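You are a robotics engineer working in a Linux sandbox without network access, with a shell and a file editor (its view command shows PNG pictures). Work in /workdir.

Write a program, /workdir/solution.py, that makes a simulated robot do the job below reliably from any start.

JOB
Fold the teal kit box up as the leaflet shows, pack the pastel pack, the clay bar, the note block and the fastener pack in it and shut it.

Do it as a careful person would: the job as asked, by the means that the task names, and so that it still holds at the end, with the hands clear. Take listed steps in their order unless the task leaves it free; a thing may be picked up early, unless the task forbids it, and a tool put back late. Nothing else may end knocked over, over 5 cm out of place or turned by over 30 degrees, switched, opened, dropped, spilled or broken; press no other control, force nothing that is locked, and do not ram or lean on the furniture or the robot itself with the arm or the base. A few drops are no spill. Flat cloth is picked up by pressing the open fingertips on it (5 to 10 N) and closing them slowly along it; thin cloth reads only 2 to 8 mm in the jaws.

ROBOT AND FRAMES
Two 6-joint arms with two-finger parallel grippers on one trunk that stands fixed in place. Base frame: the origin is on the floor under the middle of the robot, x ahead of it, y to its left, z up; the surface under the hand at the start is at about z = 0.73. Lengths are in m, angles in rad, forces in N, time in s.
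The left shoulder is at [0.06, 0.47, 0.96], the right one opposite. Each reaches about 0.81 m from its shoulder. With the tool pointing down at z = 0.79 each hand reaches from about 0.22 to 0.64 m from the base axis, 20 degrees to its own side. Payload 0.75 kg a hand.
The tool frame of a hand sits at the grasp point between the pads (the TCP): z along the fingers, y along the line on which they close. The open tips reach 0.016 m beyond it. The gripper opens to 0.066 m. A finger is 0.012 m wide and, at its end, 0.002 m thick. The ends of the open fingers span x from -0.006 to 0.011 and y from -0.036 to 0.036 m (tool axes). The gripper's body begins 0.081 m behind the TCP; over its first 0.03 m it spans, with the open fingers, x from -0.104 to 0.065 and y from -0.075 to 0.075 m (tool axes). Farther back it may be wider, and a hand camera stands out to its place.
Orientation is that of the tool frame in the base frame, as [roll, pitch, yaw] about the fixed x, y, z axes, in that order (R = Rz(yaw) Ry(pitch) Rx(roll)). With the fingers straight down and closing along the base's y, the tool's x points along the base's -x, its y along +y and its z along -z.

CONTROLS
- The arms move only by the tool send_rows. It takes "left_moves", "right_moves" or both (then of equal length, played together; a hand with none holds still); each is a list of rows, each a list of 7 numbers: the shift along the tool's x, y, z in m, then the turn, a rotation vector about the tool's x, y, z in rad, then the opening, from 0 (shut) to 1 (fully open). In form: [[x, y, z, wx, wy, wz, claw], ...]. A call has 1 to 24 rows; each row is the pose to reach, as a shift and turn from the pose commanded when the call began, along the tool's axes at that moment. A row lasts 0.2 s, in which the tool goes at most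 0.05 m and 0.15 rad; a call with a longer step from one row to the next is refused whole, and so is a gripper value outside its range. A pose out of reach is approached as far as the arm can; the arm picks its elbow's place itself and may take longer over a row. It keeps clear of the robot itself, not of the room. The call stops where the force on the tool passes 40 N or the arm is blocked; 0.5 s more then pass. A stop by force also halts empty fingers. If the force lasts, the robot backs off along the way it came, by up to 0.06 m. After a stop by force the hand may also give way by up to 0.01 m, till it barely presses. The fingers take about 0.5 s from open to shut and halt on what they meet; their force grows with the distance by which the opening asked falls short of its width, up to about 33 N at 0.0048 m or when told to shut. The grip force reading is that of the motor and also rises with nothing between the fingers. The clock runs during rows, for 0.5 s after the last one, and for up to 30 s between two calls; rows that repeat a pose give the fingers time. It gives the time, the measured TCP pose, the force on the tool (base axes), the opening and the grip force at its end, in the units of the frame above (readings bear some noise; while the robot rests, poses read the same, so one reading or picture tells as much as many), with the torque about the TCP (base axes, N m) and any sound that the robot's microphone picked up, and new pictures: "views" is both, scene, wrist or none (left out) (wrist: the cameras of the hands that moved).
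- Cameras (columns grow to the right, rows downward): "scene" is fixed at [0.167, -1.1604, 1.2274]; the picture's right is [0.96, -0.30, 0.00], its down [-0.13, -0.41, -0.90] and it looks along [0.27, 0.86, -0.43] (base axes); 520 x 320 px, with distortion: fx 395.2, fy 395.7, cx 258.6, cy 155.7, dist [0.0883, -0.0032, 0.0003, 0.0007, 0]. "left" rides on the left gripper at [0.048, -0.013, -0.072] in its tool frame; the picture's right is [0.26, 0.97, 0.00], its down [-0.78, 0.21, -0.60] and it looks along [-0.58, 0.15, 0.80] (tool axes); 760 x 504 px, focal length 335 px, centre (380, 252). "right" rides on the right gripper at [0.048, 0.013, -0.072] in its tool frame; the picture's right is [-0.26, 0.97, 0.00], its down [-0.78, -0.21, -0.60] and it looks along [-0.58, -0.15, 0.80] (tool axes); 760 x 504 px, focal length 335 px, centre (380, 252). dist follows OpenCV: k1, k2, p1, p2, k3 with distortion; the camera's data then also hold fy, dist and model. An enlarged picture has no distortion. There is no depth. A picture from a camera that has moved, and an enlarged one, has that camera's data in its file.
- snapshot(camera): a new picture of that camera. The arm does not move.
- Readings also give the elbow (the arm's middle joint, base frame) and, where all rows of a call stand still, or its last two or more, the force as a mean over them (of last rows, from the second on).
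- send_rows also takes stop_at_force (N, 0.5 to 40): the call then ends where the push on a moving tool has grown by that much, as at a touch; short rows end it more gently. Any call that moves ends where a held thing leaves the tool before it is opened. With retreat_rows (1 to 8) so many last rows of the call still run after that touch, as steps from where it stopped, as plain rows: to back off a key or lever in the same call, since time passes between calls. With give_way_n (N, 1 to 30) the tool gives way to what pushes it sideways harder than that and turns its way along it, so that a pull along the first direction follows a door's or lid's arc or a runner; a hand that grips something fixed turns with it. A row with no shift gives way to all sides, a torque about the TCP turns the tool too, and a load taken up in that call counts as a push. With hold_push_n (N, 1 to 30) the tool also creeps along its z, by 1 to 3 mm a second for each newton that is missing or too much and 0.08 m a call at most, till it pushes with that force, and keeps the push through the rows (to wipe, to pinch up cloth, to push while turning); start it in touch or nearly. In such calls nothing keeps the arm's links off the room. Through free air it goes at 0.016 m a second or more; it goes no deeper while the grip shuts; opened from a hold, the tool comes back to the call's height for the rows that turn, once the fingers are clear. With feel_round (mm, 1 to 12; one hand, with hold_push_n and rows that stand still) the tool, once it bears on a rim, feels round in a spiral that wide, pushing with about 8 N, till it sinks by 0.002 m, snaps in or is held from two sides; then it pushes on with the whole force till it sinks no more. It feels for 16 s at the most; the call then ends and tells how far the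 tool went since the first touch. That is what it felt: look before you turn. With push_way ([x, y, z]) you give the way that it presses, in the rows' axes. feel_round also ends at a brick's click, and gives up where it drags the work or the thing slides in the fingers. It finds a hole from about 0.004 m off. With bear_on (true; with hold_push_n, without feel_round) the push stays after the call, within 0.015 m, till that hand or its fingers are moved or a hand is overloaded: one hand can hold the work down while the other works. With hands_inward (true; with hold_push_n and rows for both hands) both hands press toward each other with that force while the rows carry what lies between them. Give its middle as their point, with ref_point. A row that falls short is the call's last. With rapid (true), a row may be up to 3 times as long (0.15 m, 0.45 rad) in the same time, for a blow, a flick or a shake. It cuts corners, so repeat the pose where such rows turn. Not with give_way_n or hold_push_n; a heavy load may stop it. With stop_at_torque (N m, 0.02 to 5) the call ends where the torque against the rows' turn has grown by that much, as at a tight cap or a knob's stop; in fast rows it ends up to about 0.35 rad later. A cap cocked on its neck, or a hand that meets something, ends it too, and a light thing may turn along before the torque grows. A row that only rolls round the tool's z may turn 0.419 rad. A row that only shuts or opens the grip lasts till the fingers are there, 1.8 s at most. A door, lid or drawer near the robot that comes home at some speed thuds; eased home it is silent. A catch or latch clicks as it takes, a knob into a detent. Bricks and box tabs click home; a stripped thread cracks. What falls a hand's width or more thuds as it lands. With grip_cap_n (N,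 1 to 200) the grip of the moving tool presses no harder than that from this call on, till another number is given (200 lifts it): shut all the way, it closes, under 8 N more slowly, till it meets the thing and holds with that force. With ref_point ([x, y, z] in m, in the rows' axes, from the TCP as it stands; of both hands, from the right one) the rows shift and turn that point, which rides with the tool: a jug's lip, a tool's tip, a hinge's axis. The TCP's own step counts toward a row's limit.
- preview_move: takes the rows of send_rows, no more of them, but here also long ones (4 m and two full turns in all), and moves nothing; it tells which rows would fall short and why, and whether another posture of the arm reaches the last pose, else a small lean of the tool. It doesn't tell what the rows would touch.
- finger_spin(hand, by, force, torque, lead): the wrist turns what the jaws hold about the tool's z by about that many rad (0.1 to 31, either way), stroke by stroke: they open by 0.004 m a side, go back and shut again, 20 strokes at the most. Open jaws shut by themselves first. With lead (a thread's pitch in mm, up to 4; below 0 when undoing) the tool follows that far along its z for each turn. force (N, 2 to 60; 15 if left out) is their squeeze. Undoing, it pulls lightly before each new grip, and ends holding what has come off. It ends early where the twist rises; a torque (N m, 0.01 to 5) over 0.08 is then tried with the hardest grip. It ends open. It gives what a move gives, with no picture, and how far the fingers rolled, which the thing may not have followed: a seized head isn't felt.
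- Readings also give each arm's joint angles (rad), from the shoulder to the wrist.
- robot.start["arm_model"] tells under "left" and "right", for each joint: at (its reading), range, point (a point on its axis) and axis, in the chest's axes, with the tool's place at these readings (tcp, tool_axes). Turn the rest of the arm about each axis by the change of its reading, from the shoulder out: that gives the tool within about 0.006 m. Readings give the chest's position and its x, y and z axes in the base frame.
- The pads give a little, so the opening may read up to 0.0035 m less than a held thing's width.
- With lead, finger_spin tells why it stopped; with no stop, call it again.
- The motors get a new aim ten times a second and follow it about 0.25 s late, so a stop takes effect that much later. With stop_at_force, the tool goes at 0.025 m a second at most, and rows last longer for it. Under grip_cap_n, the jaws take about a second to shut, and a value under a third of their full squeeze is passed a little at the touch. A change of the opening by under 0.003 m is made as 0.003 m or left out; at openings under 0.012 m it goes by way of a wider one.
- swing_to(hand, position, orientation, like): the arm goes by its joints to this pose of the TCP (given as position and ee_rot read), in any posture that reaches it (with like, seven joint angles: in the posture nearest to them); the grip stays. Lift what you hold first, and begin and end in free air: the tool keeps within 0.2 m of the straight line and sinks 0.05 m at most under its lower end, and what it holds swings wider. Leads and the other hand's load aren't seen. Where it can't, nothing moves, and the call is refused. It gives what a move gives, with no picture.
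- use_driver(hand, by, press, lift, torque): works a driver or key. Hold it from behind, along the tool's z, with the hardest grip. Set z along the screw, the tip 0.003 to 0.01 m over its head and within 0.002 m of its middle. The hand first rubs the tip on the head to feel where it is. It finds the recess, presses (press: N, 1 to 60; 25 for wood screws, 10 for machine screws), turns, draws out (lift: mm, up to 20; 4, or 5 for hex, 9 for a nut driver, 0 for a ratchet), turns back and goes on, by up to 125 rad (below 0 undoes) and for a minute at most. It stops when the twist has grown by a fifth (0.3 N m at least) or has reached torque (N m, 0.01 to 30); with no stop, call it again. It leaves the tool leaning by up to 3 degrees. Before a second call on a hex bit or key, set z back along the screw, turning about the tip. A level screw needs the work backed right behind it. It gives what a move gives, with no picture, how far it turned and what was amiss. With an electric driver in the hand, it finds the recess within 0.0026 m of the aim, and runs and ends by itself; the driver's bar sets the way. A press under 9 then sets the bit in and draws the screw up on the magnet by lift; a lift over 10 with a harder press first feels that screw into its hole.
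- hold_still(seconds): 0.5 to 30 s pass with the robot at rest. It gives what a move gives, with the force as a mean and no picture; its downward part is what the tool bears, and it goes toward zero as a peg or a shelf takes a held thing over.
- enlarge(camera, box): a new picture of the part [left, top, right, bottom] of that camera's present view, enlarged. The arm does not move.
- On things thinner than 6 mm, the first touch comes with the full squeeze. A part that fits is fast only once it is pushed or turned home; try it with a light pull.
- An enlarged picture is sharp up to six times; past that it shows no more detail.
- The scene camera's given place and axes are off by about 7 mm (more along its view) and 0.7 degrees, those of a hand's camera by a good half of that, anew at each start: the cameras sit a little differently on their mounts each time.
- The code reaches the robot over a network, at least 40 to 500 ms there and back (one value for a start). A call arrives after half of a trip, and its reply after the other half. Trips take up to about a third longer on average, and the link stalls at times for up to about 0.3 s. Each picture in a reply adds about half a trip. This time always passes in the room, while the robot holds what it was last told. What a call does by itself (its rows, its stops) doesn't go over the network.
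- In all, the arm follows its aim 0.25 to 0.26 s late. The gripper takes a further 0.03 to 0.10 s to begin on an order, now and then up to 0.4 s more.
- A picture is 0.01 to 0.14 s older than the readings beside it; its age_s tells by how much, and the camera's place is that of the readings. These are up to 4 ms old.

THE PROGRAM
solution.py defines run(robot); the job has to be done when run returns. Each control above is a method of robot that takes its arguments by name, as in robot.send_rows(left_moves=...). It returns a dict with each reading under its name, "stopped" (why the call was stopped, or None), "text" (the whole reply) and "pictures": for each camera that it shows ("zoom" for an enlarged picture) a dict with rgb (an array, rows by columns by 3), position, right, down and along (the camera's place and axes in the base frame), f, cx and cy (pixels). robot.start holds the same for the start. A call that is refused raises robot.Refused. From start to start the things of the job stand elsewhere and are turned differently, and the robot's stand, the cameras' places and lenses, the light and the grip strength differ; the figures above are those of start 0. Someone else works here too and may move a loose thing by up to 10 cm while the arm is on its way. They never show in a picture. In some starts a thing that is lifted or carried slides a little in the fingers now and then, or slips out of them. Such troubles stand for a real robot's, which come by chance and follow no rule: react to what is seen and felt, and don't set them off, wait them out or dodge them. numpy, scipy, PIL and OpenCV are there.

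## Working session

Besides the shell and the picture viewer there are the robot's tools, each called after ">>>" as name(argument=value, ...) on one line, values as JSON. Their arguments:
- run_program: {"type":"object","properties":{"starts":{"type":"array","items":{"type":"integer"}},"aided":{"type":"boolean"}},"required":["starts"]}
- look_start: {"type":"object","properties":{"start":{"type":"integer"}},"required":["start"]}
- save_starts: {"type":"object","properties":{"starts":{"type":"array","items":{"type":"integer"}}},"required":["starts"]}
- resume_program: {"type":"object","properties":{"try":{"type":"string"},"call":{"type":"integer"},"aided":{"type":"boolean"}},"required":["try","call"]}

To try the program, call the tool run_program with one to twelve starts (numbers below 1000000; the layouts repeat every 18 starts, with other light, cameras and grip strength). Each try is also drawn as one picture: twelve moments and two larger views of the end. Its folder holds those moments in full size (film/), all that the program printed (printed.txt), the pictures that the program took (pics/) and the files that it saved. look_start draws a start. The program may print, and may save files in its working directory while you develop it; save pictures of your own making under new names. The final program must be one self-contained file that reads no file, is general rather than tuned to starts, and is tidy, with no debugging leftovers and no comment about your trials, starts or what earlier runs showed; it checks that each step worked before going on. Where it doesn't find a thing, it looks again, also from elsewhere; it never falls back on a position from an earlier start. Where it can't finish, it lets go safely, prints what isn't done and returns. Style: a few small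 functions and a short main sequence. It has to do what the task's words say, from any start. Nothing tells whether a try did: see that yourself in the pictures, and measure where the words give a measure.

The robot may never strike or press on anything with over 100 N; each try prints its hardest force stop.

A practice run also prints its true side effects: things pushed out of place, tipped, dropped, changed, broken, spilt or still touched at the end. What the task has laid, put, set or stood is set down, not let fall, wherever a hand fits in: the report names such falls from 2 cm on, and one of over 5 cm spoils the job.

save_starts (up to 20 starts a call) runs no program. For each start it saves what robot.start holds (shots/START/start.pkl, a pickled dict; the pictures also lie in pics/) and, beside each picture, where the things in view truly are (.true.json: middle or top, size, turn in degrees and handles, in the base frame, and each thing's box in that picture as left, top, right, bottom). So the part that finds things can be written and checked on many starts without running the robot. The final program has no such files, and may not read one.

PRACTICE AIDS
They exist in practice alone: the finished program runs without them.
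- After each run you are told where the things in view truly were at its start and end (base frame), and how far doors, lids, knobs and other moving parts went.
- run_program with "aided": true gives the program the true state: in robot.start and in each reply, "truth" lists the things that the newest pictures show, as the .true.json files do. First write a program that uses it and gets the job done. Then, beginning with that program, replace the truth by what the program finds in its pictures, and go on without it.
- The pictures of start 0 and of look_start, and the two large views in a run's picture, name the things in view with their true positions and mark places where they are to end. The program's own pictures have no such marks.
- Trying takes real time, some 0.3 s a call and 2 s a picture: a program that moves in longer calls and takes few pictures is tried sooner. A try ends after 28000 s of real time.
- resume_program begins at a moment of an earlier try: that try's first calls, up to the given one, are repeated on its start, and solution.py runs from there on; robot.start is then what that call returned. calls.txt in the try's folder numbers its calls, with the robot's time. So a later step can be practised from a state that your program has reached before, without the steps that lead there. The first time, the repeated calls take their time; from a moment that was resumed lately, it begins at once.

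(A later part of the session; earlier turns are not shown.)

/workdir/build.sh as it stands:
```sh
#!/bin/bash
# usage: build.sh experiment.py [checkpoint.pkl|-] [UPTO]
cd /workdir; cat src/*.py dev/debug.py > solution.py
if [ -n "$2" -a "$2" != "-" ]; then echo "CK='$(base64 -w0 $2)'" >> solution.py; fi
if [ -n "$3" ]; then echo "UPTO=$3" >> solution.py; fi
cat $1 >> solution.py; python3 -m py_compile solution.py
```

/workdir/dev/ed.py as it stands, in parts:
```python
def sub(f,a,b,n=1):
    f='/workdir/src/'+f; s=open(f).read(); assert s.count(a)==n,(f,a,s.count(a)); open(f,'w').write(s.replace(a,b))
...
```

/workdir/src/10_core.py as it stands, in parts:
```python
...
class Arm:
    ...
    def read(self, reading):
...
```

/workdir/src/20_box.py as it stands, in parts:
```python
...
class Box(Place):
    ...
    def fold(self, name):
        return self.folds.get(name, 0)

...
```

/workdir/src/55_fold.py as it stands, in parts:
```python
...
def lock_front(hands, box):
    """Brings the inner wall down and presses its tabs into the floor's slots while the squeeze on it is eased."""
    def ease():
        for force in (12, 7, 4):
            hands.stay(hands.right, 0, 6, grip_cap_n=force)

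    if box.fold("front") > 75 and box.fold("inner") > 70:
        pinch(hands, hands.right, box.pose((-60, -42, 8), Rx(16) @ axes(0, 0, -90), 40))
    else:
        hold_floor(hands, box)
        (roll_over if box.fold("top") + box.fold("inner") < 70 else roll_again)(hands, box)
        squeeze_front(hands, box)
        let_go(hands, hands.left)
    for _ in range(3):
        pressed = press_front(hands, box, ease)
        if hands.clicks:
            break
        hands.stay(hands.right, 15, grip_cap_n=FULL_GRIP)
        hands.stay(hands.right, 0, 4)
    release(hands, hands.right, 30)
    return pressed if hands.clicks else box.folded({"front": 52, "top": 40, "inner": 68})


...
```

```bash
cd /workdir && cat src/30_vision.py src/40_survey.py src/45_track.py src/47_goods.py
```

```text
# ---------------------------------------------------------------- pictures

Camera = namedtuple("Camera", "t R f centre")
MOUNTS = {s: (vec(48.3, -12.8 * s, -72.4), Rotation.from_matrix(
    [[0.256 * s, -0.7756, -0.577], [0.9667, 0.2055 * s, 0.1526 * s], [0, -0.5969, 0.8023]]).as_matrix()) for s in (1, -1)}


def project(cam, points):
    q = (points - cam.t) @ cam.R
    return q[..., :2] / np.maximum(q[..., 2:], 1e-3) * cam.f + cam.centre


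def onto_level(cam, pixels, z):
    rays = np.c_[(pixels - cam.centre) / cam.f, np.ones(len(pixels))] @ cam.R.T
    return cam.t + rays * ((z - cam.t[2]) / np.minimum(rays[:, 2:], -1e-3))


def sample(image, pixels, how=cv2.INTER_LINEAR):
    q = (pixels - 0.5).astype(np.float32).reshape(len(pixels), -1, 2)
    return cv2.remap(image, q[..., 0], q[..., 1], how)


def draw(cam, shape, solids):
    """The mask that these convex solids cover."""
    mask = np.zeros(shape[:2], np.uint8)
    for corners in solids:
        depth = (corners - cam.t) @ cam.R[:, 2] - 10
        near, far = depth < 0, depth >= 0
        if far.any():
            f = (depth[far, None] / (depth[far, None] - depth[None, near]))[..., None]
            cut = corners[far, None] * (1 - f) + corners[None, near] * f
            pixels = project(cam, np.vstack([corners[far], cut.reshape(-1, 3)]))
            cv2.fillConvexPoly(mask, cv2.convexHull(np.round((pixels - 0.5) * 8).astype(np.int32)), 1, shift=3)
    return mask


def tealness(rgb):
    cold = (rgb[..., 1] + rgb[..., 2]) / 2
    return (cold - rgb[..., 0]) / (cold + rgb[..., 0] + 8)


class View:
    """One picture of a hand's camera, with the arm's readings at that moment."""

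    def __init__(self, hands, arm):
        picture = hands.robot.snapshot(camera=arm.name)["pictures"][arm.name]
        self.arm, self.q, self.width = arm, arm.q, arm.width
        self.rgb = cv2.GaussianBlur(picture["rgb"].astype(np.float32), (0, 0), 0.8)
        self.f, self.centre = picture["f"], vec(picture["cx"], picture["cy"])

    def mounted(self, mount):
        """The camera in the frame of the TCP."""
        t, R = MOUNTS[self.arm.side]
        return Camera(t + mount[:3], rotv(mount[3:] / 1000) @ R, self.f, self.centre)

    def camera(self, offset=None, mount=None):
        cam = self.mounted(self.arm.mount if mount is None else mount)
        p, R = self.arm.chain(self.q + (self.arm.offset if offset is None else offset) / 1000)[:2]
        return cam._replace(t=p + R @ (cam.t - TIP), R=R @ cam.R)


def nudged(cam, x):
    return cam._replace(t=cam.t + x[:3], R=rotv(x[3:6] / 1000) @ cam.R)


def steepest(level, allowed, reach):
    """For profiles sampled every half pixel from -reach-5 to reach+5: where the best allowed rise is, or nan."""
    i = np.arange(10, level.shape[1] - 10)
    at = i / 2 - reach - 5
    before, rise, after = (level[:, i + d + 1] - level[:, i + d - 1] for d in (-1, 0, 1))
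    score = np.where(allowed(i) & (rise >= before) & (rise >= after), rise / (level[:, i + 6] + 1), 0)
    best = (np.arange(len(level)), (score * np.exp(-0.5 * (at / reach) ** 2)).argmax(1))
    fine = 0.25 * (before - after)[best] / np.minimum((before - 2 * rise + after)[best], -1e-6)
    return np.where(score[best] > 0.05, at[best[1]] + fine, np.nan)


def profiles(image, pixels, normals, reach):
    return sample(image, pixels[:, None] + normals[:, None] * np.arange(-reach - 5, reach + 5.1, 0.5)[:, None])


def across(cam, points, directions):
    """Pixels of the points, and unit normals there to lines in these directions."""
    pixels = project(cam, points)
    d = project(cam, points + 0.1 * directions) - pixels
    return pixels, d[:, ::-1] * (1, -1) / (np.linalg.norm(d, axis=1)[:, None] + 1e-9)


def finger_edges(width):
    """Points, directions and sides of the fingers' outline as the hand's camera sees it, in the frame of the TCP."""
    rows = []
    for s in (1, -1):
        y = width / 2 + 0.14
        rows += [(8.27 + 0.206 * d, s * (y + 2.3 + 0.425 * d), 15.6 - d, 0.206, 0.425 * s, -1, s) for d in np.linspace(2, 26, 14)]
        rows += [(x, s * y, 15.6, 1, 0, 0, s) for x in np.linspace(0, 6.8, 8)]
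        rows += [(-1.5 - 0.347 * d, s * (y + 0.094 * d), 15.6 - d, -0.347, 0.094 * s, -1, s) for d in np.linspace(2, 50, 18)]
    rows = np.array(rows)
    return rows[:, :3], rows[:, 3:6], rows[:, 6]


def match_fingers(views, mount, reach):
    """Finds the open fingers' outline in the mean of the views; gives the residuals as a function of the mount."""
    view, bright = views[0], np.mean([v.rgb.max(2) for v in views], 0)
    points, directions, side = finger_edges(view.width)
    cam = view.mounted(mount)
    pixels, normals = across(cam, points, directions)
    inside = project(cam, np.c_[side * 0 + 4, side * (view.width / 2 + 2), side * 0])
    normals *= np.sign(np.sum((pixels - inside) * normals, 1))[:, None]
    level = profiles(bright, pixels, normals, reach)
    shift = steepest(level, lambda i: level[:, i + 5] > 1.5 * level[:, i - 5] + 8, reach)
    ok = np.isfinite(shift)
    target = np.sum(pixels * normals, 1)[ok] + shift[ok]
    return lambda m: np.sum(project(view.mounted(m), points[ok]) * normals[ok], 1) - target


def outline(cam, shape, box):
    """The box's outer edge in a picture: panel numbers, points on the blank and outward normals in the picture."""
    panel, flat = RIM[:, 0].astype(int), np.c_[RIM[:, 1:3], np.zeros(len(RIM))]
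    middle = box.place(panel, flat)
    pixels, normals = across(cam, middle, box.place(panel, flat + np.c_[RIM[:, 3:], flat[:, 2]]) - middle)
    upper = np.sign(np.sum((project(cam, box.place(panel, flat + (0, 0, 1))) - pixels) * normals, 1))
    mask, found = draw(cam, shape, box.solids()), []
    for s in (1, -1):
        points = np.c_[flat[:, :2], s * upper * CARD / 2]
        pixels = project(cam, box.place(panel, points))
        covered = sample(mask, pixels[:, None] + s * normals[:, None] * vec(-2, 2, 4, 6)[:, None], cv2.INTER_NEAREST)
        ok = ((covered == (1, 0, 0, 0)).all(1) & ((middle - cam.t) @ cam.R[:, 2] > 25)
              & (pixels > 8).all(1) & (pixels < vec(shape[1], shape[0]) - 8).all(1))
        found.append((panel[ok], points[ok], s * normals[ok]))
    return [np.concatenate(part) for part in zip(*found)]


def match_box(view, cam, box, reach):
    """Finds the edge between teal card and lighter ground; gives the residuals as a function of camera and box."""
    panel, points, normals = outline(cam, view.rgb.shape, box)
    if not len(panel):
        return lambda c, b: np.zeros(0)
    pixels = project(cam, box.place(panel, points))
    colours = profiles(view.rgb, pixels, normals, reach)
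    red, teal = colours[..., 0], tealness(colours)
    shift = steepest(red, lambda i: ((np.maximum(teal[:, i - 6], teal[:, i - 10]) > 0.17) & (teal[:, i + 6] < 0.12)
                                     & (red[:, i + 4] > 1.6 * red[:, i - 4]) & (red[:, i + 6] > 45)), reach)
    ok = np.isfinite(shift)
    target = np.sum(pixels * normals, 1)[ok] + shift[ok]
    return lambda c, b: np.sum(project(c, b.place(panel[ok], points[ok])) * normals[ok], 1) - target


def register(view, box):
    """Matches one view of the flat blank, with the camera's pose free; None if it does not fit."""
    start, x, box = view.camera(), np.zeros(6), search([view], box, {})
    for reach in (40, 30, 20, 12, 6, 3):
        match = match_box(view, nudged(start, x), box, reach)
        x, _, r = gauss_newton(lambda y: match(nudged(start, y), box), x, vec(12, 12, 8, 50, 50, 50), 0, reach / 4, 4)
    return match if (np.abs(r) < 1).sum() > max(50, 0.6 * len(r)) else None


def calibrate(hands, views, box):
    """Fits joint offsets, camera mounts and the blank's place to the views; gives the blank."""
    arms = (hands.left, hands.right)
    fingers = {}
    for arm in arms:
        own = [v for v in views if v.arm is arm]
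        for reach in (25, 14, 8, 4, 3):
            fingers[arm] = match_fingers(own, arm.mount, reach)
            arm.mount = gauss_newton(fingers[arm], arm.mount, vec(3, 3, 3, 5, 5, 5), 0, reach / 4)[0]
    matches = [(v, m) for v in views if (m := register(v, box))]
    if min(sum(v.arm is arm for v, _ in matches) for arm in arms) < 3:
        raise Failed("the blank is not seen well enough")

    def residual(x):
        part = {arm: x[4 + 12 * i:16 + 12 * i] for i, arm in enumerate(arms)}
        return np.concatenate([m(v.camera(*np.split(part[v.arm], 2)), Box(*x[:4])) for v, m in matches]
                              + [3 * fingers[arm](part[arm][6:]) for arm in arms])

    mean = np.r_[box.x, box.y, box.yaw, box.z, np.zeros(24)]
    sigma = np.r_[20, 20, 5, 3, np.tile([15, 10, 10, 40, 40, 40, 3, 3, 3, 5, 5, 5], 2)]
    x = mean + np.r_[np.zeros(10), hands.left.mount, np.zeros(6), hands.right.mount]
    for scale in (20, 4, 1.5):
        x, _, r = gauss_newton(residual, x, sigma, mean, scale, 2)
    if np.mean(np.abs(r) < 2) < 0.7:
        raise Failed("the views of the blank do not agree")
    hands.left.offset, hands.left.mount, hands.right.offset, hands.right.mount = np.split(x[4:], 4)
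    DEBUG("calibrated", len(matches), len(views), np.median(np.abs(r)), x.round(1))
    return Box(*x[:4])


# ---------------------------------------------------------------- finding the blank

def looking_at(point, R, distance):
    """The pose with these axes from which the camera sees the point past the open fingers."""
    return Pose(point - R @ (unit((-0.3, 0, 0.95)) * distance + vec(48, 0, -72) - TIP), R, OPEN)


def park(hands, arm):
    """Takes a hand out of the other's way; the left one then overlooks the goods."""
    pose = Pose(vec(340, 310, 1030), axes(0, 0, 90), OPEN) if arm.side > 0 else Pose(vec(290, -370, 1040), DOWN, OPEN)
    if np.linalg.norm(arm.pose.p - pose.p) > 1:
        hands.swing(arm, pose)


def view_at(hands, arm, pose):
    hands.swing(arm, pose)
    hands.stay(arm)
    return View(hands, arm)


def find_blank(hands):
    """Where the flat blank roughly lies."""
    guesses = [Box(x, y, yaw) for x in range(230, 500, 50) for y in range(-320, 30, 50) for yaw in (-30, 0, 30)]
    for x, y in ((390, -150), (390, -40), (360, -270), (480, -150)):
        view = view_at(hands, hands.right, looking_at(vec(x, y, TABLE), DOWN, 410))
        maps = card_maps([view])
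        box = search([view], max(guesses, key=partial(overlap, maps)), {})
        if overlap(maps, box) > 0.5 * overlap([(cam, card * 0 + 1) for cam, card in maps], box) > 200:
            return box
    raise Failed("the blank is not found")


def table_colour(views):
    """The colour cast of a camera, taken from the grey table."""
    grid = np.mgrid[200:600:8, -250:300:8, TABLE:TABLE + 1].reshape(3, -1).T
    colours = np.vstack([sample(v.rgb, project(v.camera(), grid))[:, 0] for v in views])
    colours = colours[(colours.min(1) > 45) & (tealness(colours) < 0.12)]
    return np.median(colours / colours.mean(1, keepdims=True), 0)


def survey(hands):
    """Finds the blank, takes views of it from many postures of both arms, and calibrates on them."""
    looks = {hands.right: ((0, 15, 180, 290), (-90, 20, 120, 250), (-90, 25, -110, 230), (180, 10, -150, 200),
                           (90, 15, 170, 220), (-150, 30, 150, 230), (0, 25, -140, 260)),
             hands.left: ((90, 25, 180, 290), (60, 35, 110, 250), (110, 35, -150, 230), (130, 35, 150, 210),
                          (90, 45, 90, 230), (45, 35, 170, 250), (100, 30, 60, 280))}
    park(hands, hands.left)
    box, views = find_blank(hands), []
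    middle = vec(np.clip(box.x + 30, 350, 380), np.clip(box.y, -200, -100), TABLE)
    for arm in looks:
        own = []
        for toward, lean, camera, distance in looks[arm]:
            poses = (looking_at(middle + (0, d * arm.side, 0), axes(toward, lean, camera), distance) for d in range(0, 200, 20))
            own += [view_at(hands, arm, pose) for pose in list(filter(arm.reaches, poses))[:1]]
        arm.white = table_colour(own)
        views += own
        park(hands, arm)
    return calibrate(hands, views, box)


# ---------------------------------------------------------------- following the box

def card_and_ground(rgb):
    """Masks of teal card and of light ground; what is dark is neither."""
    card = (tealness(rgb) > 0.2) & (np.abs(rgb[..., 1] - rgb[..., 2]) < 0.25 * rgb.max(2))
    return card, ~card & (rgb.max(2) > 70)


def card_maps(views, scale=0.25):
    """For each view, scaled down: the camera, and a map that is +1 on card and -1 on ground."""
    maps = []
    for view in views:
        cam = view.camera()
        card, ground = card_and_ground(cv2.resize(view.rgb, None, fx=scale, fy=scale, interpolation=cv2.INTER_AREA))
        maps.append((cam._replace(f=cam.f * scale, centre=cam.centre * scale), card.astype(float) - ground))
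    return maps


def overlap(maps, box):
    solids = box.solids()
    return sum(np.sum(draw(cam, card.shape, solids) * card) for cam, card in maps)


def search(views, box, loose, steps=(32, 16, 8, 4, 2)):
    """Coarse place of the box and angles of the loose creases (name: range), by the area that it covers."""
    maps = card_maps(views)
    for step in steps:
        while step:
            moved = [box.moved(box.x + x, box.y + y, box.yaw + turned / 2)
                     for x, y, turned in step * np.vstack([np.zeros(3), np.eye(3), -np.eye(3)])]
            best = int(np.argmax([overlap(maps, b) for b in moved]))
            box = moved[best]
            if best == 0:
                break
        for name, (low, high) in loose.items() if step in (0, 2, 8) else ():
            now = box.fold(name)
            box = max((box.folded({name: a}) for a in [now, *np.arange(low, high + 1, 6)]),
                      key=lambda b: overlap(maps, b) - 0.15 * abs(b.fold(name) - now))
    return box


def fit_edges(views, box, loose):
    """Fits the box's place and its creases to the views' edges; gives the box and the edge points' residuals."""
    names = [name for name in PANELS if name in loose or box.fold(name)]
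    cams = [v.camera() for v in views]

    def unpack(x):
        return (Box(x[0], x[1], x[2], box.z, dict(zip(names, x[3:]))),
                [nudged(cam, y) for cam, y in zip(cams, x[3 + len(names):].reshape(-1, 6))])

    x = mean = np.r_[box.x, box.y, box.yaw, [box.fold(name) for name in names], np.zeros(6 * len(views))]
    sigma = np.r_[10, 10, 5, [12 if name in loose else 3 for name in names], np.tile([0.5] * 3 + [2] * 3, len(views))]
    for reach in (12, 6, 3):
        guess, seen_from = unpack(x)
        matches = [match_box(v, cam, guess, reach) for v, cam in zip(views, seen_from)]

        def residual(y):
            b, c = unpack(y)
            return np.concatenate([match(cam, b) for match, cam in zip(matches, c)])

        x, _, r = gauss_newton(residual, x, sigma, mean, reach / 4, 2)
    return unpack(x)[0], r


def fit(views, box, loose):
    """The best fit from the guesses that the box is as expected, is folded otherwise or has moved; and whether it is good."""
    guesses = (box, search(views, box, loose, (0, 4, 2)), search(views, box, loose))
    maps = card_maps(views, 0.5)
    found, r = max((fit_edges(views, guess, loose) for guess in guesses),
                   key=lambda result: overlap(maps, result[0]) / 3 + np.sum(np.abs(result[1]) < 1))
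    DEBUG_FIT(views, box, loose, found, r)
    return found, np.sum(np.abs(r) < 1) > max(60, 0.6 * len(r))


def view_from(hands, arm, point, toward, slant=35, distance=300):
    """A view of the point from this heading, `slant` off the vertical."""
    camera = point + Rz(toward) @ Ry(slant) @ vec(0, 0, distance)
    camera[2] = max(camera[2], TABLE + 245)
    poses = [Pose(camera - R @ (MOUNTS[arm.side][0] - TIP), R, OPEN)
             for R in (axes(toward, slant - less, toward) for less in (26, 34, 42, 50))]
    return view_at(hands, arm, arm.first_reached(poses))


def scene_masks(hands):
    """Where the fixed camera sees card, and where the bright, bare table."""
    rgb = cv2.GaussianBlur(hands.robot.snapshot(camera="scene")["pictures"]["scene"]["rgb"].astype(np.float32), (0, 0), 1)
    bright = rgb.min(2) > 0.75 * np.percentile(rgb.min(2), 90)
    return card_and_ground(rgb)[0], cv2.erode(bright.astype(np.uint8), np.ones((5, 5))) > 0


def observe(hands, box, loose):
    """Looks at the box with the right hand, again from elsewhere if need be, and gives it as it stands now."""
    hands.realign()
    park(hands, hands.left)
    for headings in ((-130, 155), (170, -115), (140, -150)):
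        centre = vec(60, 0, 60) if box.fold("back") + box.fold("lid") > 25 else vec(60 * ("back" in loose), 0, 0)
        found, good = fit([view_from(hands, hands.right, box.origin + box.R @ centre, h) for h in headings], box, loose)
        if good and np.linalg.norm(found.origin - box.origin) < 40:
            hands.bare_table = scene_masks(hands)[1]
            return found
        if good or np.linalg.norm(found.origin - box.origin) < 120:
            box = box.moved(found.x, found.y, found.yaw)
    raise Failed("the box is not seen well enough")


def check_unmoved(hands):
    """Before the first touch after a look: has card appeared where the scene camera saw none?"""
    bare, hands.bare_table = hands.bare_table, None
    if bare is not None:
        appeared = np.sum(scene_masks(hands)[0] & bare)
        DEBUG_MOVED(appeared)
        if appeared > 15:
            raise Failed("the box has been moved")


# ---------------------------------------------------------------- seeing the goods

# Size (width, length, height), colour (hues and least saturation), place in the box and where along it it is gripped.
Good = namedtuple("Good", "name size colour slot grip")
GOODS = (Good("note block", (38, 46, 17), (305, 372, 0.17), (24, -44), 10),
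         Good("pastel pack", (46, 78, 17), (42, 68, 0.45), (29, 28), -22),
         Good("fastener pack", (32, 50, 18), (205, 240, 0.28), (-20, -41), 10),
         Good("clay bar", (30, 70, 18), (95, 142, 0.3), (-20, 30), -16))
WOOD, BOARD = (22, 42, 0.27), 9.0


def coloured(view, colour, shade=0):
    """Mask of a colour, without what is darker than `shade` times its bright parts."""
    low, high, least = colour
    hue, saturation, value = cv2.split(cv2.cvtColor((view.rgb / view.arm.white).astype(np.float32), cv2.COLOR_RGB2HSV))
    mask = ((hue - low) % 360 < high - low) & (saturation > least) & (value > 35)
    return (mask & (value > shade * np.percentile(np.append(value[mask], 0), 90))).astype(np.uint8)


def clutter(hands, box):
    """Points of the board and the goods that lie to the left of the box."""
    park(hands, hands.left)
    view, points = View(hands, hands.left), []
    for colour, height in [(WOOD, BOARD)] + [(good.colour, BOARD + good.size[2]) for good in GOODS]:
        mask = cv2.morphologyEx(coloured(view, colour, 0.45), cv2.MORPH_OPEN, np.ones((7, 7)))
        points.append(onto_level(view.camera(), np.argwhere(mask)[::3, ::-1] + 0.5, box.z + height))
    points = np.vstack(points)
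    return points[(box.local(points)[:, 1] > 84) & (np.abs(points[:, 0] - 390) < 160)]


def patches(view, good):
    """Outlines of the patches of the good's colour: first as they are, then with the glare that they touch."""
    colour, bright = coloured(view, good.colour, 0.35), view.rgb.max(2)
    glare = (bright > 170) & ((view.rgb / view.arm.white).min(2) > 0.6 * bright)
    for mask in (colour, colour | glare):
        mask = cv2.morphologyEx(cv2.morphologyEx(mask, cv2.MORPH_OPEN, np.ones((5, 5))), cv2.MORPH_CLOSE, np.ones((9, 9)))
        for contour in cv2.findContours(mask, cv2.RETR_LIST, cv2.CHAIN_APPROX_NONE)[0]:
            hull = cv2.convexHull(contour)
            inside = cv2.fillConvexPoly(np.zeros_like(mask), hull, 1)
            if inside.sum() > 400 and colour[inside > 0].mean() > 0.15:
                yield hull, inside


def spot(view, good, box, base=None):
    """Where the good lies in this view, or None. Unless `base` is given, what is round it tells what it lies on."""
    for hull, inside in patches(view, good):
        ring = cv2.dilate(inside, np.ones((21, 21))) > cv2.dilate(inside, np.ones((9, 9)))
        z = base or box.z + (BOARD if coloured(view, WOOD)[ring].mean() > 0.25
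                             else CARD * (card_and_ground(view.rgb)[0][ring].mean() > 0.3))
        points = onto_level(view.camera(), hull[:, 0] + 0.5, z + good.size[2] - 2)
        (x, y), sides, yaw = cv2.minAreaRect(points[:, :2].astype(np.float32))
        excess = np.sort(sides) - good.size[:2]
        DEBUG_SPOT(view, good, hull, x, y, yaw, z, excess)
        if (excess > -5).all() and (excess < 10).all():
            return Place(x, y, yaw + 90 * (sides[0] > sides[1]), z)
    return None


def find_good(hands, good, box, near):
    """Looks for the good near that point and then round about, from several sides because of glare."""
    points = [near[:2], (380, box.y + 240), (box.x, box.y), (300, 260), (460, 200), (box.x + 120, box.y + 60), (box.x, box.y - 120)]
    for x, y in points:
        arm, other = (hands.left, hands.right)[::1 if y > box.y + 55 else -1]
        park(hands, other)
        for toward, lean in ((90, 22), (90, 40), (160, 25)):
            pose = looking_at(vec(x, y, box.z), axes(toward * arm.side, lean, -90 * arm.side), 330)
            place = arm.reaches(pose) and spot(view_at(hands, arm, pose), good, box)
            if place:
                return place
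    raise Failed(f"the {good.name} is not found")
```

```bash
cd /workdir && cat src/60_pack.py src/70_main.py dev/debug.py dev/full.py dev/e52.py dev/ed.py
```

```text
# ---------------------------------------------------------------- packing

GRIP_HEIGHT, GRIP_FORCE, CARRY_HEIGHT = 7, 5, 62

# The hand that takes a good, its axes in the good's frame, and whether that frame is turned end for end.
Grasp = namedtuple("Grasp", "arm R flip")


def slot_of(box, good):
    x, y, z = box.origin + box.R @ vec(*good.slot, CARD)
    return Place(x, y, box.yaw, z)


def holding(grasp, good, place, gap, height=0):
    return place.pose((0, good.grip, GRIP_HEIGHT + height), grasp.R, gap)


def aligned(place, slot, flip):
    """The good's place, with the turn taken that is nearest to the slot's, or the other one."""
    off = (place.yaw - slot.yaw + 90) % 180 - 90
    return Place(place.x, place.y, slot.yaw + off - 180 * flip * np.sign(off), place.z)


def can_carry(grasp, good, place, slot):
    """Whether the hand gets all the way from the place to the slot without a joint coming to its end."""
    place = aligned(place, slot, grasp.flip)
    way = np.linspace((place.x, place.y, place.yaw, place.z), (slot.x, slot.y, slot.yaw, slot.z), 25)
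    return all(grasp.arm.reaches(holding(grasp, good, Place(*at), 0, height)) for at in way for height in (0, CARRY_HEIGHT))


def choose_grasp(hands, good, place, slot):
    """The grasp with the least lean that brings the good to its slot; the left hand is preferred."""
    leans = sorted([(lean, hands.left) for lean in range(16, 46, 2)] + [(lean, hands.right) for lean in range(12, 30, 2)],
                   key=lambda option: option[0] - 6 * option[1].side)
    for flip in (0, 1):
        for lean, arm in leans:
            for camera in (-90, 90):
                grasp = Grasp(arm, axes(90 * arm.side, lean, camera * arm.side), flip)
                if can_carry(grasp, good, place, slot):
                    return grasp
    raise Failed(f"the {good.name} is out of reach")


def look_closely(hands, box, good, grasp, place):
    """Makes sure from just above it that the good is still there; gives its place."""
    over = holding(grasp, good, place, OPEN, 60)
    hands.swing(grasp.arm, raised(over, 50))
    for aside in (0, -55, 55):
        hands.line(grasp.arm, shifted(over, place.R @ vec(aside, 0, abs(aside) / 2)))
        hands.settle(grasp.arm)
        seen = spot(View(hands, grasp.arm), good, box)
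        if seen and np.linalg.norm(seen.origin - place.origin) < 15:
            return aligned(seen, place, 0)
    raise Failed(f"the {good.name} has been moved")


def pick(hands, box, good, grasp, place):
    """Takes the good gently; in the box there is less room for the jaws."""
    arm, gap = grasp.arm, min(OPEN, good.size[0] + (8 if (np.abs(box.local(place.origin)) < 80).all() else 20))
    hands.line(arm, *[holding(grasp, good, place, gap, height) for height in (50, 22, 0)], speed=10)
    hands.settle(arm, 2)
    hands.stay(arm, 0, 8, grip_cap_n=GRIP_FORCE)
    REP(hands, box, 'gripped')
    if not holds(arm, good):
        raise Failed(f"the {good.name} is not in the jaws")


def holds(arm, good):
    return abs(arm.width + 1 - good.size[0]) < 6


def carry(hands, box, arm, grip):
    """Brings the good over the pose, just high enough to clear the box's walls."""
    hands.line(arm, *[raised(pose, box.z + CARRY_HEIGHT - pose.p[2]) for pose in (arm.pose, grip)], speed=13)
    hands.settle(arm)


def set_down(hands, arm, grip):
    hands.line(arm, raised(grip, 25), speed=10)
    hands.line(arm, raised(grip, -1), speed=4)
    hands.stay(arm, arm.width + 5, 4, grip_cap_n=FULL_GRIP)
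    hands.line(arm, raised(arm.pose, 20), speed=5)
    hands.line(arm, raised(arm.pose, 70))


def put(hands, box, good, grasp):
    """Carries the good to its slot, allows for how it sits in the jaws, and sets it down."""
    arm, slot = grasp.arm, slot_of(box, good)
    grip = holding(grasp, good, slot, 0)
    carry(hands, box, arm, grip)
    REP(hands, box, 'carried')
    if not holds(arm, good):
        raise Failed(f"the {good.name} has slipped out")
    check_unmoved(hands)
    tip = arm.tip(arm.q)[0]
    if held := spot(View(hands, arm), good, box, tip[2] - GRIP_HEIGHT):
        off = slot.local(held.origin + arm.pose.p - tip)[1]
        grip = shifted(grip, box.R @ vec(0, -np.clip(off, -15, 15), 0))
    set_down(hands, arm, grip)


def pack(hands, box, good):
    """Brings a good into its slot, or else back to where it lay."""
    slot, place = slot_of(box, good), find_good(hands, good, box, (380, box.y + 240))
    grasp = choose_grasp(hands, good, place, slot)
    park(hands, hands.right if grasp.arm is hands.left else hands.left)
    place = look_closely(hands, box, good, grasp, aligned(place, slot, grasp.flip))
    pick(hands, box, good, grasp, place)
    try:
        put(hands, box, good, grasp)
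    except Failed:
        if grasp.arm.gap == 0 and holds(grasp.arm, good):
            carry(hands, box, grasp.arm, holding(grasp, good, place, 0))
            set_down(hands, grasp.arm, holding(grasp, good, place, 0))
        raise
    return box


def is_packed(hands, box, good):
    """Whether the good lies in its slot, clear of where the lid's wings and flap come down."""
    place = find_good(hands, good, box, box.origin)
    corners = box.local(place.origin + vec((1, 1, 0), (1, -1, 0), (-1, 1, 0), (-1, -1, 0)) * good.size / 2 @ place.R.T)
    DEBUG("  lies", good.name, slot_of(box, good).local(place.origin), corners.min(0), corners.max(0))
    return (np.linalg.norm(place.origin - slot_of(box, good).origin) < 16
            and np.abs(corners[:, 1]).max() < 76 and corners[:, 0].min() > -50)


# ---------------------------------------------------------------- the job

# What is to be done, where and how; the creases that it may turn (name: range); and how to tell that it is done.
Step = namedtuple("Step", "words station action loose is_done")
SIDES = {1: Station(310, -125, 0, 17), -1: Station(310, -125, 0, 6)}
EARS, FRONT, BACK = Station(375, -102, 0, 7), Station(375, -104, 4.5, 6), Station(329, -100, 0, 9)
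HANDED = {1: "left", -1: "right"}
LID = {"back": (0, 90), "lid": (-12, 96)}


def folded_to(*least):
    return lambda hands, box: all(box.fold(name) > angle for name, angle in least)


def ear_step(name, station, action):
    return Step(f"turn in the {HANDED[name[1]]} {name[0]}", station, action, {name: (-42, 96)}, folded_to((name, 76)))


STEPS = [
    *[Step(f"fold up the {HANDED[s]} side", SIDES[s], partial(fold_side, s=s),
           {("side", s): (0, 100), ("front ear", s): (-42, 0), ("back ear", s): (-42, 0)}, folded_to((("side", s), 76)))
      for s in (-1, 1)],
    *[ear_step(("front ear", s), EARS, partial(twist_ear, end=-1, s=s)) for s in (1, -1)],
    Step("crease the front wall", EARS, crease_front, {"front": (0, 90)}, folded_to(("front", 15))),
    Step("raise the front wall", FRONT, raise_front, {"front": (0, 90)}, folded_to(("front", 40))),
    Step("lock the front wall", FRONT, lock_front, {"front": (0, 90), "top": (0, 96), "inner": (0, 102)},
         lambda hands, box: hands.clicks > 0 and box.fold("front") > 80),
    ear_step(("back ear", 1), BACK, push_ear),
    ear_step(("back ear", -1), BACK, partial(twist_ear, end=1, s=-1)),
    Step("crease the back wall", BACK, crease_back, {"back": (0, 60), "lid": (-10, 20)}, folded_to(("back", 10))),
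    Step("raise the back wall", BACK, raise_back, LID, folded_to(("back", 35), ("lid", 10))),
    *[Step(f"fold the {HANDED[s]} wing", BACK, partial(fold_wing, s=s), {**LID, ("wing", s): (0, 110)},
           folded_to((("wing", s), 82))) for s in (-1, 1)],
    Step("fold the flap", BACK, fold_flap, {**LID, "flap": (0, 100)}, folded_to(("flap", 50))),
    Step("press the front wall home", BACK, press_front, {}, folded_to(("front", 84))),
    *[Step(f"pack the {good.name}", BACK, partial(pack, good=good), {}, partial(is_packed, good=good)) for good in GOODS],
    Step("shut the lid", BACK, shut, LID, lambda hands, box: box.fold("back") + box.fold("lid") > 178),
]


def carry_out(hands, box, step):
    """Works at a step, and looks, until it is done; gives the box as it is then."""
    reason = "it does not stay so"
    for _ in range(5):
        try:
            box = bring(hands, box, step.station)
            park(hands, hands.right)
            box = step.action(hands, box)
        except (Failed, hands.robot.Refused) as error:
            reason = str(error)
            DEBUG("  FAILED", step.words, reason[:150])
            withdraw(hands)
        box = observe(hands, box, step.loose)
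        REP(hands, box, step.words)
        if step.is_done(hands, box):
            return box
    raise Failed(reason)


def begin(hands):
    """Finds the blank and calibrates on it; a blank that was moved meanwhile calls for another go."""
    hands.realign()
    for tries_left in (2, 1, 0):
        try:
            return observe(hands, survey(hands), {})
        except Failed:
            if not tries_left:
                raise


def run(robot):
    hands, todo = Hands(robot), list(STEPS)
    try:
        box = begin(hands)
        while todo:
            box = carry_out(hands, box, todo[0])
            todo.pop(0)
    except (Failed, robot.Refused) as error:
        withdraw(hands)
        print(f"Stopped: {error}. Not done: {'; '.join(step.words for step in todo)}.")


# ---- development only
import pickle, base64, time, re, zlib
np.set_printoptions(precision=1,suppress=True,linewidth=200)
ECHO=[False]; TRUTH=[None]; OFFLINE=False
def DEBUG(*a):
    s=' '.join(str(round(float(x),1) if isinstance(x,(float,np.floating)) else x) for x in a)
    if ECHO[0]: print(s)
    if not OFFLINE: open('log.txt','a').write(s+'\n')
class Spy:
    def __init__(s,robot,n=0):
        s._r=robot; s.start=robot.start; s.Refused=robot.Refused; s.n=n; s.truth={}; s.last=robot.start; s._note(robot.start); TRUTH[0]=s
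    def _note(s,r):
        for t in r.get('truth') or []: s.truth[t['name'].replace('teal kit box ','')]=dict(t,n=s.n)
        for l in r['text'].split('\n'):
            if not re.match(r'(clock|left_|right_|chest|left joints|right joints|stops so far|every row|taken)',l) and l.strip() and 'times; it has' not in l: DEBUG('   !',s.n,re.sub('approached as far as the arm can|the arm would ','',l)[:130])
    def __getattr__(s,k):
        def f(**kw):
            r=getattr(s._r,k)(**kw); s.n+=1; s._note(r)
            if 'clock' in r: s.last=r
            return r
        return f
def short(n): return ''.join(w[0] for w in n.split()).upper() if n not in('lid','lid flap','front wall','back wall','wall top','inner wall') else n.split()[-1] if n in('lid flap','wall top') else n.split()[0]
SEEN={}; LOUD=[True]
def rep(H,box,tag,cam=None):
    S=H.robot
    if cam and LOUD[0]: S.snapshot(camera=cam)
    t=S.truth.get('teal kit box'); o=f"[{S.n}] {tag}: "
    o+=' '.join(f"{short(k)}={v['now']:.0f}"+('?' if v['n']<S.n-4 else '') for k,v in sorted(S.truth.items()) if 'now' in v and abs(v["now"]-SEEN.get(k,0))>1.5)
    SEEN.update({k:v["now"] for k,v in S.truth.items() if "now" in v and abs(v["now"]-SEEN.get(k,0))>1.5})
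    if t: o+=' box(%.0f %.0f %.0f y%.0f t%.0f)'%(*(np.array(t['centre'])*1000-box.origin),t['yaw']+90-box.yaw,t['tilt'])
    for a in (H.left,H.right):
        p=a.tip(a.q)[0]; e=box.R.T@(p-a.tip(a.goal)[0]); p=box.local(p)
        if p[2]<140: o+=' |%s %.0f %.0f %.0f e %.0f %.0f %.0f F %.0f %.0f %.0f w%.1f g%.0f'%(a.name[0],*p,*e,*(box.R.T@a.force),a.width,getattr(a,'grip',0))
    DEBUG(o)
def REP(H,box,tag,cam=None): rep(H,box,tag,cam)
def checkpoint(name,H,**st):
    r=H.robot
    open(f'ck_{name}.pkl','wb').write(zlib.compress(pickle.dumps((r.n,H.left.__dict__,H.right.__dict__,H.bare_table,{k:(v.__dict__ if isinstance(v,Box) else v) for k,v in st.items()}))))
    DEBUG('checkpoint',name,'at call',r.n)
def restore(robot):
    n,l,r,bare,st=pickle.loads(zlib.decompress(base64.b64decode(CK))); H=Hands(Spy(robot,n)); H.left.__dict__.update(l); H.right.__dict__.update(r); H.bare_table=bare
    b=Box(0,0,0); b.__dict__.update(st['box']); st['box']=b
    return H,st
def zoom(H,box,p=(0,0,20),half=110):
    if not hasattr(H,'_sc'): H._sc=H.robot.snapshot(camera='scene')['pictures']['scene']
    c=H._sc
    q=((box.origin+box.R@vec(*p))/1000-c['position'])@np.array([c['right'],c['down'],c['along']]).T
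    x,y=q[:2]/q[2]*c['f']+(c['cx'],c['cy']); w=half/1000/q[2]*c['f']
    H.robot.enlarge(camera='scene',box=[int(max(0,x-w*1.6)),int(max(0,y-w)),int(min(520,x+w*1.6)),int(min(320,y+w))])
FITS=[0,0]
def overlay(v,box):
    im=np.ascontiguousarray(v.rgb.astype(np.uint8)); cam=v.camera()
    for c in box.solids():
        if ((c-cam.t)@cam.R[:,2]).min()>5: cv2.polylines(im,[np.round((project(cam,(c[len(c)//2:]+c[:len(c)//2])/2)-.5)*8).astype(np.int32)],True,(255,60,60),1,cv2.LINE_AA,shift=3)
    return im
def pname(k): return k if isinstance(k,str) else short(('left ' if k[1]>0 else 'right ')+k[0].replace('wing','lid wing'))
def DEBUG_FIT(views,box,loose,found,r):
    FITS[0]+=1; n=FITS[0]
    DEBUG(f'  fit{n}: {found.x:.1f} {found.y:.1f} {found.yaw:.1f}',' '.join(f'{pname(k)}={a:.0f}' for k,a in found.folds.items() if k in loose or abs(a-box.fold(k))>2),f'n={(np.abs(r)<1).sum()}/{len(r)}')
    if OFFLINE: return
    cv2.imwrite(f'fit{n:02d}.jpg',np.hstack([overlay(v,found) for v in views])[...,::-1])
    pickle.dump(([(cv2.imencode('.jpg',v.rgb.round().astype(np.uint8),[1,97,cv2.IMWRITE_JPEG_SAMPLING_FACTOR,cv2.IMWRITE_JPEG_SAMPLING_FACTOR_444])[1],tuple(v.camera())) for v in views],box.__dict__,loose),open(f'fit{n:02d}.pkl','wb')); pickle.dump((TRUTH[0].truth,TRUTH[0].n),open(f'fit{n:02d}.truth','wb'))
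def DEBUG_MOVED(n):
    if n>1: DEBUG('  appeared',n)
def DEBUG_SPOT(view,good,hull,x,y,yaw,z,excess):
    FITS[1]+=1; DEBUG(f'  spot{FITS[1]}',view.arm.name,good.name,x,y,yaw,z,excess)
    if not OFFLINE: cv2.imwrite(f'spot{FITS[1]:02d}.jpg',cv2.polylines(view.rgb.astype(np.uint8),[hull],True,(255,0,0))[...,::-1])
def DEBUG_LOG(H,r): pass
def restore_at(robot):
    H,st=restore(robot)
    for a in (H.left,H.right): a.read(robot.start); a.gap=a.width; a.adopt_reading()
    H.bare_table=None; H.realign(); return H,st
def run(robot):
    t0=time.time(); k=0
    if 'CK' in globals(): hands,st=restore(robot); box,k=st['box'],st['k']; ECHO[0]=True
    else: hands=Hands(Spy(robot))
    try:
        if 'CK' not in globals(): box=begin(hands); rep(hands,box,'begin'); checkpoint('0',hands,box=box,k=0)
        while k<globals().get('UPTO',len(STEPS)):
            DEBUG('==',k,STEPS[k].words); box=carry_out(hands,box,STEPS[k]); k+=1; checkpoint(str(k),hands,box=box,k=k)
        zoom(hands,box,(0,0,30),110)
    except (Failed,robot.Refused) as error:
        withdraw(hands); DEBUG('STOPPED',k,error); print('STOPPED',k,STEPS[k].words,str(error)[:100])
    print('steps',k,'failed tries',open('log.txt').read().count('FAILED'),'real s',round(time.time()-t0))
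def run(robot):
    hands,st=restore_at(robot); box=st['box']; ECHO[0]=True; step=STEPS[6]
    box=observe(hands,box.folded({"front": 52, "top": 40, "inner": 68}),step.loose)
    box=bring(hands,box,step.station); park(hands,hands.right)
    try: lock_front(hands,box)
    except Failed as e: print(e)
def sub(f,a,b,n=1):
    f='/workdir/src/'+f; s=open(f).read(); assert s.count(a)==n,(f,a,s.count(a)); open(f,'w').write(s.replace(a,b))
def between(f,a,b,new):
    f='/workdir/src/'+f; s=open(f).read(); i=s.index(a); j=s.index(b,i) if b else len(s); open(f,'w').write(s[:i]+new+s[j:])
```

```bash
cd /workdir && python3 - <<'E'
exec(open('dev/ed.py').read())
sub('55_fold.py','box.fold("top") + box.fold("inner") < 70 else','box.fold("top") + box.fold("inner") < 45 else')
E
./build.sh dev/e52.py runs/067_start3/ck_6.pkl; for s in 1 2 4 8 6; do grep -E "fit[0-9]+:|raise the front|fold the (left|right) wing" runs/067_start$s/log.txt | grep -B1 -E "^\[.*(raise the front|wing)" | cut -c1-170; done
```

```text
  fit14: 383.1 -150.8 3.4 front=49 n=309/382
[383] raise the front wall: front=51 inner=1 LFE=88 RFE=88 top=1 box(-4 4 -1 y-0 t0)
--
  fit35: 331.9 -136.8 -1.0 back=48 lid=16 RLW=99 n=329/445
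[900] fold the right wing: back=46 flap=1 RLW=92 box(-3 4 -1 y-0 t0)
--
  fit36: 332.2 -138.4 -1.8 back=49 lid=17 LLW=94 n=324/441
[932] fold the left wing: back=47 LLW=92 lid=20 flap=1 box(-3 4 -1 y-0 t0)
  fit13: 380.3 -106.1 4.4 front=49 n=287/360
[348] raise the front wall: front=51 inner=1 top=1 box(-4 -4 0 y-0 t0)
--
  fit20: 332.3 -98.9 -1.2 back=46 lid=18 RLW=98 n=338/428
[572] fold the right wing: back=46 flap=1 RLW=92 box(-4 -4 0 y-1 t0)
--
  fit21: 330.9 -97.6 -2.2 back=46 lid=19 LLW=95 n=331/429
[606] fold the left wing: back=46 LLW=92 lid=19 flap=1 box(-4 -3 0 y-1 t0)
  fit13: 378.1 -102.7 4.1 front=48 n=272/378
[348] raise the front wall: front=51 inner=1 LFE=88 RFE=88 top=1 box(3 -8 -3 y-1 t0)
--
  fit20: 331.0 -101.0 -1.3 back=48 lid=16 RLW=98 n=327/418
[567] fold the right wing: back=47 flap=1 RLW=93 box(4 -8 -3 y-1 t0)
--
  fit21: 327.8 -100.4 -2.7 back=48 lid=16 LLW=93 n=307/407
[599] fold the left wing: back=47 LLW=92 lid=18 flap=1 box(3 -8 -3 y-0 t0)
  fit12: 378.9 -103.1 4.4 front=49 top=6 n=308/399
[317] raise the front wall: front=51 inner=1 top=1 box(-1 -2 -0 y-0 t0)
--
  fit19: 335.6 -101.5 -1.9 back=47 lid=18 RLW=99 n=373/457
[531] fold the right wing: back=46 lid=19 flap=1 RLW=92 box(-1 -1 -0 y-0 t0)
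--
  fit20: 336.1 -101.6 -2.8 back=48 lid=17 LLW=94 n=351/466
[563] fold the left wing: back=46 LLW=92 lid=19 flap=1 box(-0 -1 -0 y-0 t0)
  fit13: 380.2 -105.5 4.4 front=50 RS=90 n=284/389
[335] raise the front wall: front=51 inner=1 LFE=88 LS=88 top=1 box(3 -2 -2 y1 t0)
--
  fit20: 333.9 -98.3 -3.0 back=48 lid=16 RLW=96 n=344/408
[554] fold the right wing: back=47 lid=18 flap=-1 RLW=91 box(3 -3 -2 y1 t0)
--
  fit21: 332.2 -97.0 -4.3 back=48 lid=19 LLW=92 n=330/402
[592] fold the left wing: back=47 LLW=92 lid=21 flap=0 box(3 -3 -2 y0 t0)
```

>>> resume_program(try="067_start3", call=421, aided=true)

```text
start 3: the program ran to its end; ended at 849 s after 114 calls; force stops 0; side effects: kit box front is still touched; kit box inner is still touched; picture: runs/073_start3/film.png
truly, at the start (base frame, m): teal kit box middle [0.324, -0.123, 0.731], turned -85.0 degrees; pastel pack middle [0.394, 0.191, 0.747], turned -97.0 degrees; teal kit box inside top [0.326, -0.123, 0.733], turned -85.0 degrees; clay bar middle [0.305, 0.203, 0.748], turned -97.0 degrees; note block middle [0.381, 0.089, 0.747], turned -97.0 degrees; fastener pack middle [0.292, 0.101, 0.748], turned -97.0 degrees; school goods board middle [0.344, 0.152, 0.734], turned -97.0 degrees; teal kit box left back ear middle [0.402, -0.013, 0.731], turned to 0.0 degrees (shut 90.0, open 0.0); teal kit box back wall middle [0.412, -0.115, 0.731], turned to -0.0 degrees (shut 90.0, open 0.0); teal kit box left side middle [0.314, -0.021, 0.731], turned to 0.0 degrees (shut 90.0, open 0.0); teal kit box front wall middle [0.236, -0.132, 0.731], turned to -0.0 degrees (shut 90.0, open 0.0); teal kit box right side middle [0.334, -0.226, 0.731], turned to 0.0 degrees (shut 90.0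, open 0.0); teal kit box left lid wing middle [0.489, -0.014, 0.731], turned to 0.0 degrees (shut 90.0, open 0.0); teal kit box left front ear middle [0.224, -0.03, 0.731], turned to -0.0 degrees (shut 90.0, open 0.0); teal kit box right back ear middle [0.421, -0.217, 0.731], turned to 0.0 degrees (shut 90.0, open 0.0); teal kit box right front ear middle [0.244, -0.235, 0.731], turned to -0.0 degrees (shut 90.0, open 0.0)
truly, at the end (base frame, m): teal kit box middle [0.37, -0.135, 0.787], turned -85.0 degrees; pastel pack middle [0.394, 0.191, 0.747], turned -97.0 degrees; clay bar middle [0.305, 0.203, 0.748], turned -97.0 degrees; note block middle [0.381, 0.089, 0.747], turned -97.0 degrees; fastener pack middle [0.292, 0.101, 0.748], turned -97.0 degrees; teal kit box right front ear middle [0.315, -0.187, 0.831], turned to 89.3 degrees (shut 90.0, open 0.0); teal kit box inner wall middle [0.322, -0.131, 0.824], turned to 101.2 degrees (shut 90.0, open 0.0); teal kit box front wall middle [0.306, -0.134, 0.818], turned to 87.0 degrees (shut 90.0, open 0.0); teal kit box left front ear middle [0.305, -0.08, 0.806], turned to 89.3 degrees (shut 90.0, open 0.0); teal kit box wall top middle [0.31, -0.129, 0.841], turned to 47.8 degrees (shut 90.0, open 0.0); teal kit box right side middle [0.38, -0.21, 0.827], turned to 87.8 degrees (shut 90.0, open 0.0); teal kit box left side middle [0.365, -0.051, 0.789], turned to 87.8 degrees (shut 90.0, open 0.0); teal kit box right back ear middle [0.466, -0.21, 0.815], turned to -12.7 degrees (shut 90.0, open 0.0); teal kit box back wall middle [0.457, -0.13, 0.775], turned to -0.0 degrees (shut 90.0, open 0.0); teal kit box left back ear middle [0.45, -0.04, 0.775], turned to -13.7 degrees (shut 90.0, open 0.0); teal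 kit box lid middle [0.539, -0.125, 0.763], turned to 0.1 degrees (shut 90.0, open 0.0)
truly, parts that move: teal kit box left back ear turns from 90 (shut) to 0 (open) degrees: 0 at the start, -13.8 to 0 on the way, -13.7 at the end; teal kit box back wall turns from 90 (shut) to 0 (open) degrees: -0 at the start, -0.3 to 0.6 on the way, -0 at the end; teal kit box left side turns from 90 (shut) to 0 (open) degrees: 0 at the start, 0 to 88 on the way, 87.8 at the end; teal kit box front wall turns from 90 (shut) to 0 (open) degrees: -0 at the start, -0 to 90.6 on the way, 87 at the end; teal kit box right side turns from 90 (shut) to 0 (open) degrees: 0 at the start, 0 to 88.1 on the way, 87.8 at the end; teal kit box left lid wing turns from 90 (shut) to 0 (open) degrees: 0 at the start, 0 to 0 on the way, 0 at the end; teal kit box left front ear turns from 90 (shut) to 0 (open) degrees: -0 at the start, -0 to 92 on the way, 89.3 at the end; teal kit box right back ear turns from 90 (shut) to 0 (open) degrees: 0 at the start, -12.8 to 0 on the way, -12.7 at the end
  fit1: 378.0 -124.1 1.8 front=50 top=25 inner=39 LS=88 n=412/440
  bring 378.0 -124.1 1.8 to 375 -104
  fit2: 379.4 -104.4 4.2  n=420/483
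  bring 379.4 -104.4 4.2 to 375 -104
[410] turned: front=91 inner=70 LBE=-14 LFE=90 LS=88 RBE=-13 RFE=88? RS=87 top=34 box(-3 -3 -0 y-0 t0) |l 41 20 4 e -1 0 0 F -0 2 28 w0.3 g0 |r -37 -49 43 e 3 -3 -0 F 1 4 -6 w66.1 g2
[412] again: front=83 box(1 -5 -0 y2 t0) |l 43 20 4 e 1 0 0 F -1 2 26 w0.0 g0 |r -50 -41 46 e 3 -2 -0 F 2 4 -4 w40.6 g1
[414] again: front=81 inner=85 LFE=92 top=38 box(1 -5 -0 y2 t0) |l 43 20 4 e 1 0 0 F 1 2 27 w0.0 g0 |r -49 -40 31 e 4 -0 2 F -5 -3 6 w37.8 g1
   ! 415 stopped in row 3 (right hand): the held thing left the tool; the commanded pose is now the measured one
[419] again: front=86 inner=100 LFE=89 top=44 box(1 -5 -0 y2 t0) |l 43 20 4 e 1 -0 0 F -4 8 27 w0.3 g0 |r -51 -44 22 e 5 -3 -1 F 5 2 -3 w31.1 g1
[421] again: front=89 inner=113 top=55 box(1 -5 -0 y2 t0) |l 43 20 4 e 1 -0 0 F -3 8 27 w0.3 g0 |r -58 -46 16 e 2 -4 -4 F -3 -4 5 w22.4 g1
[424] squeezed: inner=119 RFE=90 top=60 box(1 -5 -0 y2 t0) |l 43 20 4 e 1 -0 0 F -1 7 27 w0.0 g0 |r -58 -46 14 e 4 -4 7 F -11 -14 21 w8.4 g22
[438] press 18 clicks 0: inner=117 top=63 box(5 -1 -0 y1 t0) |l -59 26 50 e 1 1 -1 F 2 1 28 w1.0 g0 |r -55 -42 14 e 7 0 7 F -3 -4 13 w8.4 g22
[441] press 26 clicks 0: inner=115 top=64 box(5 -1 -0 y1 t0) |l -59 27 50 e 1 2 -1 F 2 -3 34 w1.4 g0 |r -55 -42 13 e 7 0 6 F -2 -5 13 w8.4 g22
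[456] press 18 clicks 0: inner=119 top=61 box(4 -2 -0 y-0 t0) |l -60 30 50 e -0 5 -1 F -1 2 26 w1.0 g0 |r -57 -42 8 e 5 -0 1 F 0 -2 3 w8.8 g20
[459] press 26 clicks 0:  box(4 -2 -0 y-0 t0) |l -60 30 50 e -0 5 -1 F 0 -1 33 w1.4 g0 |r -57 -42 8 e 5 -0 1 F -0 -1 2 w8.8 g20
[471] press 18 clicks 0: inner=117 top=62 box(5 -1 -0 y-0 t0) |l -61 25 49 e -1 0 -2 F -2 3 21 w1.8 g0 |r -56 -41 8 e 6 1 1 F 2 1 4 w9.1 g4
[474] press 26 clicks 0:  box(5 -1 1 y-0 t0) |l -61 25 49 e -1 0 -2 F -2 5 30 w1.8 g0 |r -56 -41 8 e 6 1 1 F 1 -0 2 w9.5 g4
```

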